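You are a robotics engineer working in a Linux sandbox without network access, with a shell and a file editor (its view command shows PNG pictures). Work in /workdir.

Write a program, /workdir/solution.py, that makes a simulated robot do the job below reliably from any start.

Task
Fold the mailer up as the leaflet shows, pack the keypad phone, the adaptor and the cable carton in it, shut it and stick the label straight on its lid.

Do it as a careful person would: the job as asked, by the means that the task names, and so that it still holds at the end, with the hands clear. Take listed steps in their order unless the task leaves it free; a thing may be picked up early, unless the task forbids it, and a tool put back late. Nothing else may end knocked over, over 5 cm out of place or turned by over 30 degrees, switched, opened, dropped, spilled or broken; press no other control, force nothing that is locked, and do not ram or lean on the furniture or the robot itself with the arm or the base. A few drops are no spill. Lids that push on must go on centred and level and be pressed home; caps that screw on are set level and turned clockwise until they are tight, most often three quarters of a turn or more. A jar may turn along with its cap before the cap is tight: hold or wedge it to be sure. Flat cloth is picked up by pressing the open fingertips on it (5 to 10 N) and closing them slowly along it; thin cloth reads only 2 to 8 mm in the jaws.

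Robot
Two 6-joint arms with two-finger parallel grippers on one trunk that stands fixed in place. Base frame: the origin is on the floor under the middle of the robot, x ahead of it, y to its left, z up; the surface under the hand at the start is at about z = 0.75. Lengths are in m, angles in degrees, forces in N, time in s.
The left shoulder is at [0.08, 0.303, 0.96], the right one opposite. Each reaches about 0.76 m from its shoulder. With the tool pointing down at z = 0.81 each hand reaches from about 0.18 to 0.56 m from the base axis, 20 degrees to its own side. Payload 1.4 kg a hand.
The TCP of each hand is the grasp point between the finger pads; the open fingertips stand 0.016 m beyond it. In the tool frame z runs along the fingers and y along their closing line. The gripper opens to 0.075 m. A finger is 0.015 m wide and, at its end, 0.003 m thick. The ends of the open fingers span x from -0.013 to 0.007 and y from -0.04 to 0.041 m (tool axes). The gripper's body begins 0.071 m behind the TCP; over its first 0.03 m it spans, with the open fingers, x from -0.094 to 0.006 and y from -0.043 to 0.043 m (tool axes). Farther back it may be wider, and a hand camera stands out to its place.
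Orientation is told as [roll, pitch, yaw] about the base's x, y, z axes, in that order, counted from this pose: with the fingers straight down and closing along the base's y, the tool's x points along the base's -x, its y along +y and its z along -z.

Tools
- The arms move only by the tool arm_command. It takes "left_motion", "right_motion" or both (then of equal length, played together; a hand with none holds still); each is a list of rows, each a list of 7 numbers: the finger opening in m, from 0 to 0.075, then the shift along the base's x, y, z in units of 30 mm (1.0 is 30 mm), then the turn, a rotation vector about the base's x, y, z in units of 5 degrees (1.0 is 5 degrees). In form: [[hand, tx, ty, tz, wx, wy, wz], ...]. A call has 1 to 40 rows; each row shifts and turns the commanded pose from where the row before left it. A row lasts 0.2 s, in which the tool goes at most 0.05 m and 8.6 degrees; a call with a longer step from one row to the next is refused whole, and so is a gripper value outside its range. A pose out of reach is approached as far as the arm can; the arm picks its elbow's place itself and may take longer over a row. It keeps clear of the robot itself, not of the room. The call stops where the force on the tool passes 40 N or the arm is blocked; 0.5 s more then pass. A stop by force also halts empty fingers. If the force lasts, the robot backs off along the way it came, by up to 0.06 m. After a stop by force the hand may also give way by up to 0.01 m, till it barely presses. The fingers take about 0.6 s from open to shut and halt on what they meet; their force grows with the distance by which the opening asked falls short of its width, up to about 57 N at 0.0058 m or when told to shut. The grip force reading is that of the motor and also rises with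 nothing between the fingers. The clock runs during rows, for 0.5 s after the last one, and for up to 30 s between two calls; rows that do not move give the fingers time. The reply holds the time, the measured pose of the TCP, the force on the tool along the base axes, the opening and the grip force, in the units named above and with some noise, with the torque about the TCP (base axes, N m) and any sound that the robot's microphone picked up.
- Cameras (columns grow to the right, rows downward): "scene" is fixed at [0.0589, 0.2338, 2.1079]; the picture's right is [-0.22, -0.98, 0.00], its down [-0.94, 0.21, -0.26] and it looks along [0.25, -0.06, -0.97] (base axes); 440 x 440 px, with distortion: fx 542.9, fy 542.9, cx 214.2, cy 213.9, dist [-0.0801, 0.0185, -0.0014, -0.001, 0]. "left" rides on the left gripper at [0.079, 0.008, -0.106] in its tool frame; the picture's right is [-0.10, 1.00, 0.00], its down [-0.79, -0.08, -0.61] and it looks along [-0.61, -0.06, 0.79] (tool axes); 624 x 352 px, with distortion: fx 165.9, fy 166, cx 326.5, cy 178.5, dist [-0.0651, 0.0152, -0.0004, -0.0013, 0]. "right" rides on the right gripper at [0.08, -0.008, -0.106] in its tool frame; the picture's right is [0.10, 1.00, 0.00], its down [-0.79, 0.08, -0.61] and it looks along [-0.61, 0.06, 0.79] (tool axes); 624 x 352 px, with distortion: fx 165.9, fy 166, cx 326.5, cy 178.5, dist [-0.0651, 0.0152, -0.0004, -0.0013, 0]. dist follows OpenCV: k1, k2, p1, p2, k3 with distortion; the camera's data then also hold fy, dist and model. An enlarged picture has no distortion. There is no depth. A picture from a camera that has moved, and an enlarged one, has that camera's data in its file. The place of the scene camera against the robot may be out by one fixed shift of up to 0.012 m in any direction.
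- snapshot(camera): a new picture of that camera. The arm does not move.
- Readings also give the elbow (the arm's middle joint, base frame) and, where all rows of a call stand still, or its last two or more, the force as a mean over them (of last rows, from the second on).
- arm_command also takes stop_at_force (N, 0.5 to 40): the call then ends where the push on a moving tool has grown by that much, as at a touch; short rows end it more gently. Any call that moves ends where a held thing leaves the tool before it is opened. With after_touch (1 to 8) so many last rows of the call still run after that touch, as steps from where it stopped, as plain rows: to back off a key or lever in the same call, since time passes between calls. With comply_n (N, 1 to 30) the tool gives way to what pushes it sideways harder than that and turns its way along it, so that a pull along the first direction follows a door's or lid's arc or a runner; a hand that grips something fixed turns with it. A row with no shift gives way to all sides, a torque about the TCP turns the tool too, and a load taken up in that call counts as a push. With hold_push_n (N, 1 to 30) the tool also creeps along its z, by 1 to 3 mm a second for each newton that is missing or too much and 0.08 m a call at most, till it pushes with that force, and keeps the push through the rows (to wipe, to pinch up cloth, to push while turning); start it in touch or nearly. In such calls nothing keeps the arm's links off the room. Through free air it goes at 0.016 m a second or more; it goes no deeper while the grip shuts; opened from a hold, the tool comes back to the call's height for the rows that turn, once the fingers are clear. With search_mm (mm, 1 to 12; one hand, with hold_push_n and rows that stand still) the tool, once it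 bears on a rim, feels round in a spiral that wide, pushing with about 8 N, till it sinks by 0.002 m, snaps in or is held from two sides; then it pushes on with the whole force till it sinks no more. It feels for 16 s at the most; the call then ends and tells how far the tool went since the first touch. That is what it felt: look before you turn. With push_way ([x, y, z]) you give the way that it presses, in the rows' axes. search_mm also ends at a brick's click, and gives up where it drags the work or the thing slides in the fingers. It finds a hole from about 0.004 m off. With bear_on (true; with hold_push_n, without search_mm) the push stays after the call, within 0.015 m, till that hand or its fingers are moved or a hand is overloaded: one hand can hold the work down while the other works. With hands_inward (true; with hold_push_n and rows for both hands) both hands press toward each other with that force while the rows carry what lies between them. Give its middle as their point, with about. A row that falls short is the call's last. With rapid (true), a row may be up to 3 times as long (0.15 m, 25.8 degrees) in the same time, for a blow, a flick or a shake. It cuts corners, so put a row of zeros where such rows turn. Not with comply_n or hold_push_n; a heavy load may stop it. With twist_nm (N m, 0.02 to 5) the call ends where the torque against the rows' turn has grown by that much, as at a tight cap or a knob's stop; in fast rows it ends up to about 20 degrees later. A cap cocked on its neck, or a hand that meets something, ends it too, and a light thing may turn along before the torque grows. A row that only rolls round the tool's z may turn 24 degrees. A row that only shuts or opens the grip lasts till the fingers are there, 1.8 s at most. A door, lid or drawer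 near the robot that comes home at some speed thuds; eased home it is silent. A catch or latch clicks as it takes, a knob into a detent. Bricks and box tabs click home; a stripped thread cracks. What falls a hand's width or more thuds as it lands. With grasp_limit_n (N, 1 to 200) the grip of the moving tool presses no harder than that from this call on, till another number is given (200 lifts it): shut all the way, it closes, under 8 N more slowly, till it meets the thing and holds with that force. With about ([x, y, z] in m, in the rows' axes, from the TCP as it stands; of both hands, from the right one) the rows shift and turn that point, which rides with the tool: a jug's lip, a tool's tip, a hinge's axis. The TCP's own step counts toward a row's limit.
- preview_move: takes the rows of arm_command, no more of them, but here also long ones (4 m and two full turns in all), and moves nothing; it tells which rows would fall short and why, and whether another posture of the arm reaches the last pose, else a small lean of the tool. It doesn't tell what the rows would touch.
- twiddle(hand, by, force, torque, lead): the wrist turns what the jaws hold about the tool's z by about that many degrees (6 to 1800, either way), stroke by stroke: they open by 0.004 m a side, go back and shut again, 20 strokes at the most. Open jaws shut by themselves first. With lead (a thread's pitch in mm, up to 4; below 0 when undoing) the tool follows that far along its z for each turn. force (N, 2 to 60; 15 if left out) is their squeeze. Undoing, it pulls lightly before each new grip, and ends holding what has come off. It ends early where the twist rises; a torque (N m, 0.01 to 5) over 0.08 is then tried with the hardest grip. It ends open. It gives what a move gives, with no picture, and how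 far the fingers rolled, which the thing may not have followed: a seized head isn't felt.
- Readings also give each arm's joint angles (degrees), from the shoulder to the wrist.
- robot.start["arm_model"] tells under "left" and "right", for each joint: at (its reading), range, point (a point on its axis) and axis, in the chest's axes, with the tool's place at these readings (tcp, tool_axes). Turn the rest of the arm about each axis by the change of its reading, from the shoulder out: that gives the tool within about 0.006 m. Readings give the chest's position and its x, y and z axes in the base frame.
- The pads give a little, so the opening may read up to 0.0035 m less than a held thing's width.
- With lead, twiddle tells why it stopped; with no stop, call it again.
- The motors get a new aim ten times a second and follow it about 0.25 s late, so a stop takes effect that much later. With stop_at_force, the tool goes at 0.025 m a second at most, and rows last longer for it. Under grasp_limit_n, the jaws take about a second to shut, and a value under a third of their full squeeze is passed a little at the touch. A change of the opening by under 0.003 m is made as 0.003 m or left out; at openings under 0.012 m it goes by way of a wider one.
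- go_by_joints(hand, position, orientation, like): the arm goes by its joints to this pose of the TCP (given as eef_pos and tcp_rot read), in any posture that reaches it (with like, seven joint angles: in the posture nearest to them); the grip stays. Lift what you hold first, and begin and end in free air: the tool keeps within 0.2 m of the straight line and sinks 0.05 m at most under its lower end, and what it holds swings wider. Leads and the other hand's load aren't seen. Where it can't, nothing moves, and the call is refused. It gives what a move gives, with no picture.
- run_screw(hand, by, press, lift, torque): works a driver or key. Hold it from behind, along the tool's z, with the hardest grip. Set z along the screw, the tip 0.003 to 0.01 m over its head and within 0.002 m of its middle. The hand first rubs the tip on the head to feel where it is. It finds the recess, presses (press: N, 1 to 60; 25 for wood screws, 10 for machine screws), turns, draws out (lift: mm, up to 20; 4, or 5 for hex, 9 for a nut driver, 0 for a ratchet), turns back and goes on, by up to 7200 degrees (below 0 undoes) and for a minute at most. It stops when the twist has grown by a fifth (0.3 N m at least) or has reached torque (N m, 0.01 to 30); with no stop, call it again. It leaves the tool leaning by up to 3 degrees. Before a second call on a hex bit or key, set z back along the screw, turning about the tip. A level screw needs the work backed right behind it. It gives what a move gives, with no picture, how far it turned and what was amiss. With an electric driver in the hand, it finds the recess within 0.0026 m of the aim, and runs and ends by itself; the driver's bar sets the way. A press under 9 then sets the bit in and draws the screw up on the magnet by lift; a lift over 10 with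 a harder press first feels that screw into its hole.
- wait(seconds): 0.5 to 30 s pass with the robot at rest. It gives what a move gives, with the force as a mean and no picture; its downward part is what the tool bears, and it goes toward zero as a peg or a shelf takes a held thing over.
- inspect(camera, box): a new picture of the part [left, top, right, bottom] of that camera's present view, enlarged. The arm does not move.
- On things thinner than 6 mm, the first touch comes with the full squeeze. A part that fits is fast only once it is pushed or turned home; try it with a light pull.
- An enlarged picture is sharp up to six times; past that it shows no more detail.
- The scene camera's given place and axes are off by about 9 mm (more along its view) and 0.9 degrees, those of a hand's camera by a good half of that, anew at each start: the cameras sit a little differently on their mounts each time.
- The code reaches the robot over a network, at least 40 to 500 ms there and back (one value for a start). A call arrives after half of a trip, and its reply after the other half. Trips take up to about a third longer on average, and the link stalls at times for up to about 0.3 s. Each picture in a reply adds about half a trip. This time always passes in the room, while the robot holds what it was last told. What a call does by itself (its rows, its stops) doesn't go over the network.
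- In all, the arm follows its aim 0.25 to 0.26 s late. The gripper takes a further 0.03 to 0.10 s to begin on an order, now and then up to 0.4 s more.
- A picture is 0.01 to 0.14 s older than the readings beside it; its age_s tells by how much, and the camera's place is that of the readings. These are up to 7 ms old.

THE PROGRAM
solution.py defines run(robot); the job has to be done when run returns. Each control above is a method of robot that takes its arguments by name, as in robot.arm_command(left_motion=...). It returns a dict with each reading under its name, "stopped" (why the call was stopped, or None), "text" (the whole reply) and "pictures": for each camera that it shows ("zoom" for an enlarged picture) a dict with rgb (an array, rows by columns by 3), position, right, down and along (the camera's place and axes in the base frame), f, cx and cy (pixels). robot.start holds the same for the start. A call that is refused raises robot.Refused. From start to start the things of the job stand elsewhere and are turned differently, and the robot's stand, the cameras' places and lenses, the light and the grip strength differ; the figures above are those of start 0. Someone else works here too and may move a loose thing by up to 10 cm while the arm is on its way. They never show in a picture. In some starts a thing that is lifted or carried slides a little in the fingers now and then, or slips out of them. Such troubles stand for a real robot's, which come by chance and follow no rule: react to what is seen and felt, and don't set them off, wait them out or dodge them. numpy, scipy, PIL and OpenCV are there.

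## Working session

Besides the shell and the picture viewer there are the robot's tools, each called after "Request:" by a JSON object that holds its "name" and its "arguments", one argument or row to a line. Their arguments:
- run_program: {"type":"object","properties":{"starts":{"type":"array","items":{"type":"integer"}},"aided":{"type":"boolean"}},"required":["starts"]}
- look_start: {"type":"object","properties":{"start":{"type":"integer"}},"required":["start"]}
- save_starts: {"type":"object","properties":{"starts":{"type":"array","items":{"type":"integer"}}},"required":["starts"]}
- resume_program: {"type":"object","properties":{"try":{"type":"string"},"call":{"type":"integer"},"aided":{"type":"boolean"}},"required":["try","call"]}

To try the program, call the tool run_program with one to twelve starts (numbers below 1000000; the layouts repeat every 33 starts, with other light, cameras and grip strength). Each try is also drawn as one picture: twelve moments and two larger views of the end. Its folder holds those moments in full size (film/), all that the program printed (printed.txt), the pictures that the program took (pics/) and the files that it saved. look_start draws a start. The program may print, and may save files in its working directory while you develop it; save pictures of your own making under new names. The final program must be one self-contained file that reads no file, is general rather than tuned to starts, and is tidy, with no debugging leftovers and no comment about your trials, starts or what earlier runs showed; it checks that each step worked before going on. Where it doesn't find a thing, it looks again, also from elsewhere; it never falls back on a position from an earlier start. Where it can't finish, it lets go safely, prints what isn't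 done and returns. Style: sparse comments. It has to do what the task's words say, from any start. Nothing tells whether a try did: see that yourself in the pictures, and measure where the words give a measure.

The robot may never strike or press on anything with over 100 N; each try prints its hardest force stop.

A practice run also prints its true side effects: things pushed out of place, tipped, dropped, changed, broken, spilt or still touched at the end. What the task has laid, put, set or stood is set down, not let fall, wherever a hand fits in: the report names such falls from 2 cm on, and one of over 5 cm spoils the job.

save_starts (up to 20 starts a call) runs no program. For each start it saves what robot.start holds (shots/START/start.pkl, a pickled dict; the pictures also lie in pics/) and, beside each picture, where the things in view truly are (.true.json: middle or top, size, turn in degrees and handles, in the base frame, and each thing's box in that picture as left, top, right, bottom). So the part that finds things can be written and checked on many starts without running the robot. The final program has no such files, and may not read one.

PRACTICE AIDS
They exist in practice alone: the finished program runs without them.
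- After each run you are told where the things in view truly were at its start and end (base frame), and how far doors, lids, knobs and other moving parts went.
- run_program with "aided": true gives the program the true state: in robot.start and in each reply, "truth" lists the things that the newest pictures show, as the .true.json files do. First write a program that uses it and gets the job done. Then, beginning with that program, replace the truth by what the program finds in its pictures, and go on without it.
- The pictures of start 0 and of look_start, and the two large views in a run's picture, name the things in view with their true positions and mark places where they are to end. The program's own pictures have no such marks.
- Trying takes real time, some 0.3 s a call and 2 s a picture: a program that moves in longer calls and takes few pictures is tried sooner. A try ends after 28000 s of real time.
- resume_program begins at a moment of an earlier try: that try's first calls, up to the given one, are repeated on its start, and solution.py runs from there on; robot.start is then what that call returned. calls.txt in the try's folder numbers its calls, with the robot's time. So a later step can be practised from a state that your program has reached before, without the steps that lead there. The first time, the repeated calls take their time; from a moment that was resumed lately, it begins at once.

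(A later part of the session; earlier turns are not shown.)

```bash
cd /workdir && for r in 054 055 056 057; do f=$(ls -d runs/${r}_*|head -1); echo "### $r"; sed -n '/^STATE=/,$p' $f/solution.py | tail -n +2 | cut -c1-260; done; cut -c1-200 runs/058_start22/printed.txt | head -40; echo; cut -c1-200 runs/053_start22/printed.txt | head -30; echo; cut -c1-220 runs/062_start22/printed.txt | head -50; cat runs/062_start22/calls.txt | awk 'NR%25==0' | cut -c1-100
```

```text
### 054
def run(robot):
    j=begin(robot)
    QUIET[0]=True
    j.take_front('left'); j.track('back'); ckpt('held')
    j.fold_ear('right','front'); say('fe'); j.fold_ear('right','back'); say('be'); j.stand_front('left',90); ckpt('ears')
    QUIET[0]=False
    j.clamp_ears('right'); zoom()
    j.rig.move(0.01,rest=1,left=j.grip('left',90,0.03)); j.let_go('left'); j.park('left'); say('alone','right'); ckpt('clamp'); zoom()
### 055
def run(robot):
    j=begin(robot)
    j.fold_ear('right','back'); say('be'); ckpt('be'); j.fold_ear('right','front'); say('fe'); j.stand_front('left',90); ckpt('ears')
### 056
def run(robot):
    j=begin(robot)
    j.stand_front('right',90)
    j.clamp_ears('left'); zoom()
    j.rig.move(0.01,rest=1,right=j.grip('right',90,0.03)); j.let_go('right'); j.park('right'); say('alone','left'); ckpt('clamp'); zoom()
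    robot.wait(seconds=10); say('later','left')
### 057
def run(robot):
    j=begin(robot); j.mailer.folds|={'front':90,'back':91}
    QUIET[0]=True
    j.fold_ear('right','back'); say('be'); j.fold_ear('right','front'); say('fe')
    j.take_ears('right'); say('taken','right'); j.release('left'); say('released','right'); ckpt('right')
    QUIET[0]=False
    j.raise_side('left'); ckpt('up')
    j.roll_side('left'); j.park('left'); ckpt('left'); zoom()
168 stand_fro+1 R[-58 -41 32] F[-2 -2 12] w2 g56 m[11 -4 1] -1 bw=79 fw=86 lbe=87 lfe=96 llwg=2 rbe=-6
169 clamp_ear+3 L[-21 90 96] F[2 -2 -1] w36 m[11 -4 1] -1 bw=79 fw=86 lbe=87 lfe=96 llwg=2
170 follow+4 L[-2 89 68] F[-1 1 0] w36 m[11 -4 1] -1 bw=79 fw=86 lbe=87 lfe=96 llwg=2
171 follow+4 L[1 92 71] F[1 0 -2] w36 m[11 -4 1] -1 bw=79 fw=86 lbe=87 lfe=96 llwg=2
172 clamp_ear+5 L[11 94 20] F[-1 0 0] w36 m[11 -4 1] -1 bw=79 fw=86 lbe=87 lfe=96 llwg=2
173 clamp_ear+6 L[14 93 20] F[-2 1 2] w3 g8 m[11 -4 1] -1 bw=79 fw=86 lbe=91 lfe=91 llwg=2
174 clamp_ear+8 L[11 92 19] F[2 -1 1] w3 g9 m[11 -4 1] -1 bw=80 fw=86 lbe=90 lfe=91 llwg=2
175 clamp_ear+8 L[11 92 18] F[1 -1 4] w3 g9 m[11 -4 1] -1 bw=80 fw=86 lbe=90 lfe=91 llwg=2
176 clamp_ear+8 L[10 93 17] F[1 0 2] w3 g8 m[11 -4 1] -1 bw=82 fw=86 lbe=90 lfe=90 llwg=2
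177 clamp_ear+8 L[10 93 16] F[1 0 3] w3 g9 m[11 -4 1] -1 bw=83 fw=86 lbe=90 lfe=90 llwg=2
178 clamp_ear+8 L[9 93 16] F[1 0 2] w3 g8 m[11 -4 1] -1 bw=84 fw=86 lbe=90 lfe=90 llwg=2
179 clamp_ear+8 L[9 92 15] F[1 0 4] w3 g9 m[11 -4 1] -1 bw=85 fw=86 lbe=90 lfe=90 llwg=2
180 clamp_ear+8 L[8 92 14] F[1 0 5] w3 g9 m[11 -4 1] -1 bw=86 fw=86 lbe=90 lfe=90 llwg=2
181 clamp_ear+11 L[8 92 14] F[1 1 4] w2 g56 m[11 -4 1] -1 bw=86 fw=86 lbe=90 lfe=90 llwg=2
182 clamp_ear+13 L[5 93 11] F[-1 0 18] w2 g56 m[11 -4 1] -1 bw=86 fw=86 lbe=90 lfe=90 llwg=2
185 alone L[5 94 10] F[0 0 14] w2 g56 m[11 -4 2] -1 bw=87 fw=86 lbe=90 lfe=90 llwg=2
== ckpt clamp call 185
196 be m[11 -4 1] -1 bw=87 fw=86 lbe=90 lfe=90 llwg=2
210 fe m[11 -4 1] -1 bw=87 fw=86 lbe=90 lfe=90 llwg=2 rfe=99
215 taken R[4 -92 8] F[-1 -1 14] w2 g56 m[11 -4 1] -1 fw=86 lbe=90 lfe=90 rbe=91 rfe=91
218 released R[4 -93 8] F[-1 -1 15] w2 g57 m[11 -4 1] -1 bw=87 fw=86 lfe=90 llwg=2 rbe=90 rfe=90
== ckpt right call 218
226 up m[10 -4 2] -1 t1 lbe=89 lfe=90 liw=5 llwg=2 low=83 lwt=6 rbe=89 rfe=89
== ckpt up call 226
227 follow+4 L[1 84 109] F[0 2 0] w0 m[10 -4 2] -1 t1 lbe=90 lfe=90 liw=8 llwg=2 low=90 lwt=10 rbe=89 rfe=89
228 follow+4 L[1 79 102] F[-2 4 1] w20 m[10 -4 2] -1 lbe=90 lfe=90 liw=14 llwg=2 low=90 lwt=28 rbe=89 rfe=89
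229 follow+4 L[1 73 89] F[0 1 1] w45 m[10 -4 2] -1 lbe=90 lfe=90 liw=13 llwg=2 low=90 lwt=53 rbe=89 rfe=89
230 follow+4 L[0 71 75] F[-1 2 1] w58 m[10 -4 2] -1 lbe=90 lfe=90 liw=12 llwg=2 low=90 lwt=72 rbe=89 rfe=89
231 follow+4 L[1 74 58] F[1 2 2] w58 m[10 -4 1] -1 lbe=90 lfe=90 liw=11 llwg=2 low=90 lwt=91 rbe=89 rfe=89
232 follow+4 L[2 77 45] F[0 0 3] w50 m[10 -4 1] -1 fw=87 lbe=90 lfe=90 liw=22 low=90 lwt=98 rbe=89 rfe=89
233 follow+4 L[5 82 35] F[0 -1 1] w36 m[10 -5 1] -1 fw=87 lbe=90 lfe=91 liw=42 low=90 lwt=99 rbe=89 rfe=89
234 follow+4 L[4 82 33] F[1 -1 3] w36 m[10 -5 1] -1 fw=87 lbe=90 lfe=91 liw=44 low=90 lwt=99 rbe=89 rfe=89
235 follow+4 L[3 81 32] F[0 -1 2] w36 m[10 -5 1] -1 fw=87 lbe=90 lfe=90 liw=45 low=90 lwt=99 rbe=89 rfe=89
236 roll_side+5 L[4 91 32] F[-3 0 9] w8 g56 m[11 -6 1] -2 lbe=90 lfe=90 liw=110 llwg=2 low=90 lwt=70 rbe=89 rfe=89
237 roll_side+6 L[3 90 24] F[1 0 0] w40 m[11 -6 1] -2 fw=87 lbe=89 lfe=89 liw=87 low=88 lwt=73 rbe=89 rfe=89
238 let_go+4 L[-1 90 111] F[0 0 -1] w40 m[11 -6 1] -2 lbe=87 lfe=88 liw=58 llwg=2 low=51 lwt=56 rbe=89 rfe=89
== ckpt left call 239

   track [410.  10.] -2.6 {'front': 49, 'back': 80, 'lid': -2} 0.8
131 seen m[11 -4 2] -0 
== ckpt back call 131
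   track [411.  11.] -2.5 {'back': 78} 0.46
138 seen m[12 -4 1] -1 bw=76 fw=83 rbe=-6
== ckpt held call 138
   track [411.  11.] -2.3 {'back': 64, 'left back ear': 86, 'left front ear': 87} 0.58
164 seen m[11 -4 1] -1 bw=62 fw=83 lbe=87 lfe=96 rbe=-6
167 stood m[11 -4 1] -1 bw=79 fw=83 lbe=87 lfe=96 llwg=2 rbe=-6
== ckpt ears call 167
177 up m[12 -4 1] -1 bw=77 fw=87 lbe=87 lfe=96 liw=6 llwg=2 low=82 lwt=6
== ckpt up call 177
178 follow+4 L[-1 85 112] F[-3 3 -1] w0 m[12 -4 1] -1 fw=87 lbe=91 lfe=96 liw=7 llwg=2 low=91 lwt=8
179 follow+4 L[-1 76 103] F[0 2 1] w20 m[12 -4 1] -1 fw=87 lbe=91 lfe=96 liw=14 llwg=2 low=91 lwt=28
180 follow+4 L[0 71 89] F[0 2 1] w45 m[12 -4 1] -1 fw=87 lbe=94 lfe=96 liw=14 llwg=2 low=91 lwt=51
181 follow+4 L[0 72 77] F[-3 1 2] w58 m[12 -4 1] -1 fw=87 lbe=94 lfe=96 liw=16 llwg=2 low=90 lwt=66
182 follow+4 L[1 75 57] F[-1 0 3] w58 m[12 -4 1] -1 bw=77 fw=87 lbe=93 lfe=96 liw=36 llwg=2 low=89 lwt=70
183 follow+4 L[1 81 43] F[1 0 3] w50 m[12 -4 1] -1 bw=77 fw=87 lbe=90 lfe=96 liw=59 llwg=2 low=88 lwt=68
184 follow+4 L[2 84 32] F[0 -2 2] w36 m[12 -4 1] -1 bw=77 fw=87 lbe=90 lfe=94 liw=86 llwg=2 low=89 lwt=62
185 roll_side+5 L[2 93 30] F[-1 1 10] w8 g50 m[12 -5 1] -1 bw=78 fw=87 lbe=90 lfe=90 liw=121 llwg=2 low=90 lwt=58
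186 roll_side+6 L[3 87 24] F[0 -1 2] w40 m[12 -5 1] -1 bw=79 fw=87 lbe=89 lfe=90 liw=103 llwg=2 low=89 lwt=50
187 let_go+4 L[-3 90 109] F[-2 0 -2] w40 m[12 -5 1] -1 fw=87 lbe=87 lfe=90 liw=64 llwg=2 low=51 lwt=36
== ckpt left call 188

  [238] >> heard: click, click
239 rolled L[-1 91 5] F[0 -1 11] w8 g56 m[11 -6 1] -1 fw=86 lbe=90 lfe=90 liw=97 low=90 lwt=84 rbe=90 rfe=90
== ckpt left call 243
244 carry+5 L[-18 180 16] F[2 -1 -2] w8 g56 m[-3 83 8] 1 t1 bw=87 fw=86 lbe=89 lfe=89 liw=97 llwg=2 low=90 lwt=84 rfe=90
245 follow+4 L[-16 180 16] F[0 0 1] w8 g56 m[-2 82 9] 1 t1 bw=87 fw=86 lbe=90 lfe=89 liw=97 llwg=2 low=90 lwt=84 rfe=90
246 follow+4 L[-16 181 16] F[0 0 0] w8 g56 m[-2 83 8] 1 bw=87 fw=86 lbe=90 lfe=89 liw=97 llwg=2 low=90 lwt=84 rfe=90
247 follow+4 L[-15 180 17] F[1 0 -2] w8 g56 m[-1 82 10] 1 bw=87 fw=86 lbe=90 lfe=89 liw=97 llwg=2 low=90 lwt=84 rfe=90
248 carry+8 L[-21 181 5] F[-3 0 19] w8 g56 m[-3 83 2] 1 bw=87 fw=86 lbe=90 lfe=90 liw=97 llwg=2 low=90 lwt=84 rfe=90
   track [399.  98.] -0.1 {'back': 88} 0.33
249 seen m[12 -4 2] -1 bw=87 fw=86 lbe=90 lfe=90 liw=97 llwg=2 low=90 lwt=84 rfe=90
== ckpt moved call 249
250 raise_sid+6 R[ 3 -247 106] F[0 -1 1] w0 m[12 -4 2] -1 bw=87 fw=86 lbe=90 lfe=90 liw=97 llwg=2 low=90 lwt=84
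251 raise_sid+7 L[0 97 10] F[2 -1 -2] w8 g56 m[9 -1 17] -1 t9 bw=87 fw=86 lbe=90 lfe=89 liw=97 llwg=2 low=90 lwt=84
252 raise_sid+8 R[ 5 -204 46] F[-3 -1 2] w0 m[11 2 18] 0 t9 bw=87 fw=86 lbe=90 lfe=90 liw=97 low=90 lwt=84 riw=2 row=4 rwt=2
253 raise_sid+9 L[-3 94 5] F[0 0 14] w8 g56 m[11 -4 3] -1 t1 bw=87 fw=86 lbe=90 lfe=90 liw=96 low=90 lwt=84 riw=8 row=18 rwt=9
254 follow+4 R[ 4 -185 71] F[0 -2 -2] w0 m[11 -4 3] -1 t1 bw=87 fw=86 lbe=90 lfe=90 liw=96 low=90 lwt=84 riw=10 row=30 rwt=10
255 follow+4 R[ 0 -159 91] F[-1 -1 -2] w0 m[11 -4 3] -1 t1 lbe=90 lfe=90 liw=96 low=90 lwt=84 rfe=90 riw=7 row=48 rwt=8
256 follow+4 R[-1 -131 105] F[1 -1 -2] w0 m[11 -4 3] -1 t1 lbe=90 lfe=90 liw=96 low=90 lwt=84 rfe=90 riw=6 row=66 rwt=7
257 follow+4 R[ 1 -100 112] F[-1 -3 0] w0 m[11 -4 3] -1 t1 lbe=90 lfe=90 liw=96 low=90 lwt=84 rfe=90 riw=6 row=83 rwt=6
== ckpt up call 257
258 follow+4 R[1 -81 111] F[-2 -3 -1] w0 m[11 -4 3] -1 t1 lbe=90 lfe=90 liw=96 low=90 lwt=84 rfe=90 riw=9 row=90 rwt=10
259 follow+4 R[1 -77 103] F[-2 -4 2] w20 m[11 -4 2] -1 t1 lbe=90 lfe=90 liw=96 low=90 lwt=84 rfe=90 riw=13 row=90 rwt=28
260 follow+4 R[1 -74 91] F[-2 -3 1] w45 m[11 -4 2] -1 lbe=90 lfe=89 liw=96 low=90 lwt=84 rfe=90 riw=13 row=90 rwt=51
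261 follow+4 R[1 -70 75] F[-3 -4 1] w58 m[11 -4 2] -1 lbe=90 lfe=89 liw=96 low=90 lwt=84 rbe=90 rfe=90 riw=12 row=90 rwt=73
262 follow+4 R[3 -72 61] F[0 1 2] w58 m[11 -4 2] -1 lbe=90 lfe=89 liw=97 low=90 lwt=84 rbe=90 rfe=90 riw=12 row=90 rwt=88
263 follow+4 R[3 -77 46] F[0 1 3] w58 m[11 -4 1] -1 lbe=90 lfe=89 liw=97 low=90 lwt=84 rbe=90 rfe=90 riw=18 row=90 rwt=99
264 follow+4 R[3 -78 45] F[-1 1 4] w58 m[11 -4 1] -1 lbe=90 lfe=89 liw=97 low=90 lwt=84 rbe=90 rfe=90 riw=19 row=90 rwt=99
265 follow+4 R[2 -78 44] F[-1 0 3] w58 m[11 -4 1] -1 lbe=90 lfe=89 liw=97 low=90 lwt=84 rbe=90 rfe=90 riw=20 row=90 rwt=99
266 follow+4 R[1 -81 42] F[0 2 2] w58 m[11 -4 1] -1 lbe=90 lfe=90 liw=97 low=90 lwt=84 rbe=90 rfe=90 riw=24 row=90 rwt=99
267 roll_side+5 R[2 -99 17] F[0 2 5] w55 m[11 -4 1] -1 lbe=90 lfe=90 liw=97 low=90 lwt=84 rbe=89 rfe=89 riw=63 row=89 rwt=98
268 roll_side+7 R[4 -90 19] F[1 0 3] w8 g56 m[12 -4 1] 0 lbe=90 lfe=90 liw=97 low=90 lwt=84 rbe=90 rfe=90 riw=109 row=90 rwt=71
269 roll_side+8 R[3 -91 17] F[0 0 8] w9 g9 m[12 -4 1] 0 lbe=90 lfe=90 liw=97 low=90 lwt=84 rbe=90 rfe=90 riw=106 row=90 rwt=74
  [270] >> heard: click, click
270 roll_side+9 R[-1 -93 2] F[1 2 15] w9 g10 m[12 -4 1] 0 lbe=90 lfe=90 liw=96 low=90 lwt=84 rbe=90 rfe=90 riw=97 row=90 rwt=84
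271 roll_side+10 R[1 -92 4] F[0 0 8] w8 g56 m[12 -4 1] 0 lbe=90 lfe=90 liw=96 low=90 lwt=84 rbe=90 rfe=90 riw=97 row=90 rwt=84
272 release+2 R[4 -92 9] F[-3 -2 -1] w8 g56 m[12 -4 2] 0 lbe=90 lfe=90 liw=96 low=90 lwt=84 rbe=90 rfe=90 riw=97 row=90 rwt=84
273 release+3 R[7 -89 12] F[0 0 -1] w30 m[12 -4 2] 0 lbe=90 lfe=90 liw=96 low=90 lwt=84 rbe=90 rfe=90 riw=96 row=90 rwt=84
274 let_go+4 R[-43 -94 111] F[1 -1 -2] w30 m[12 -4 2] 0 fw=89 lbe=90 lfe=90 liw=96 low=90 lwt=84 rfe=90 riw=96 row=90 rwt=84
275 release+2 L[5 93 11] F[0 -1 -1] w8 g56 m[16 -5 4] 0 fw=89 lbe=90 lfe=90 liw=96 low=90 lwt=84 rfe=90 riw=96 row=90 rwt=84
276 release+3 L[7 92 12] F[1 0 -2] w30 m[16 -6 1] 0 fw=89 lbe=90 lfe=90 liw=95 low=90 lwt=84 rfe=90 riw=96 row=90 rwt=84
277 let_go+4 L[-42 92 106] F[1 0 -1] w30 m[16 -6 1] 0 lfe=90 liw=95 llwg=2 low=90 lwt=84 rfe=90 riw=96 row=90 rwt=84
== ckpt tray call 278
   track [406.  95.] -0.1 {'back': 91, 'lid': -3} 0.39
279 seen m[9 -3 1] 0 lfe=90 llwg=2 low=90 lwt=84
25 48.0 s snapshot
50 79.8 s arm_command
75 116.2 s arm_command
100 166.2 s arm_command
125 215.7 s arm_command
150 269.6 s arm_command
175 314.9 s arm_command
200 357.5 s arm_command
225 400.6 s arm_command
250 441.0 s arm_command
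275 480.6 s arm_command
```

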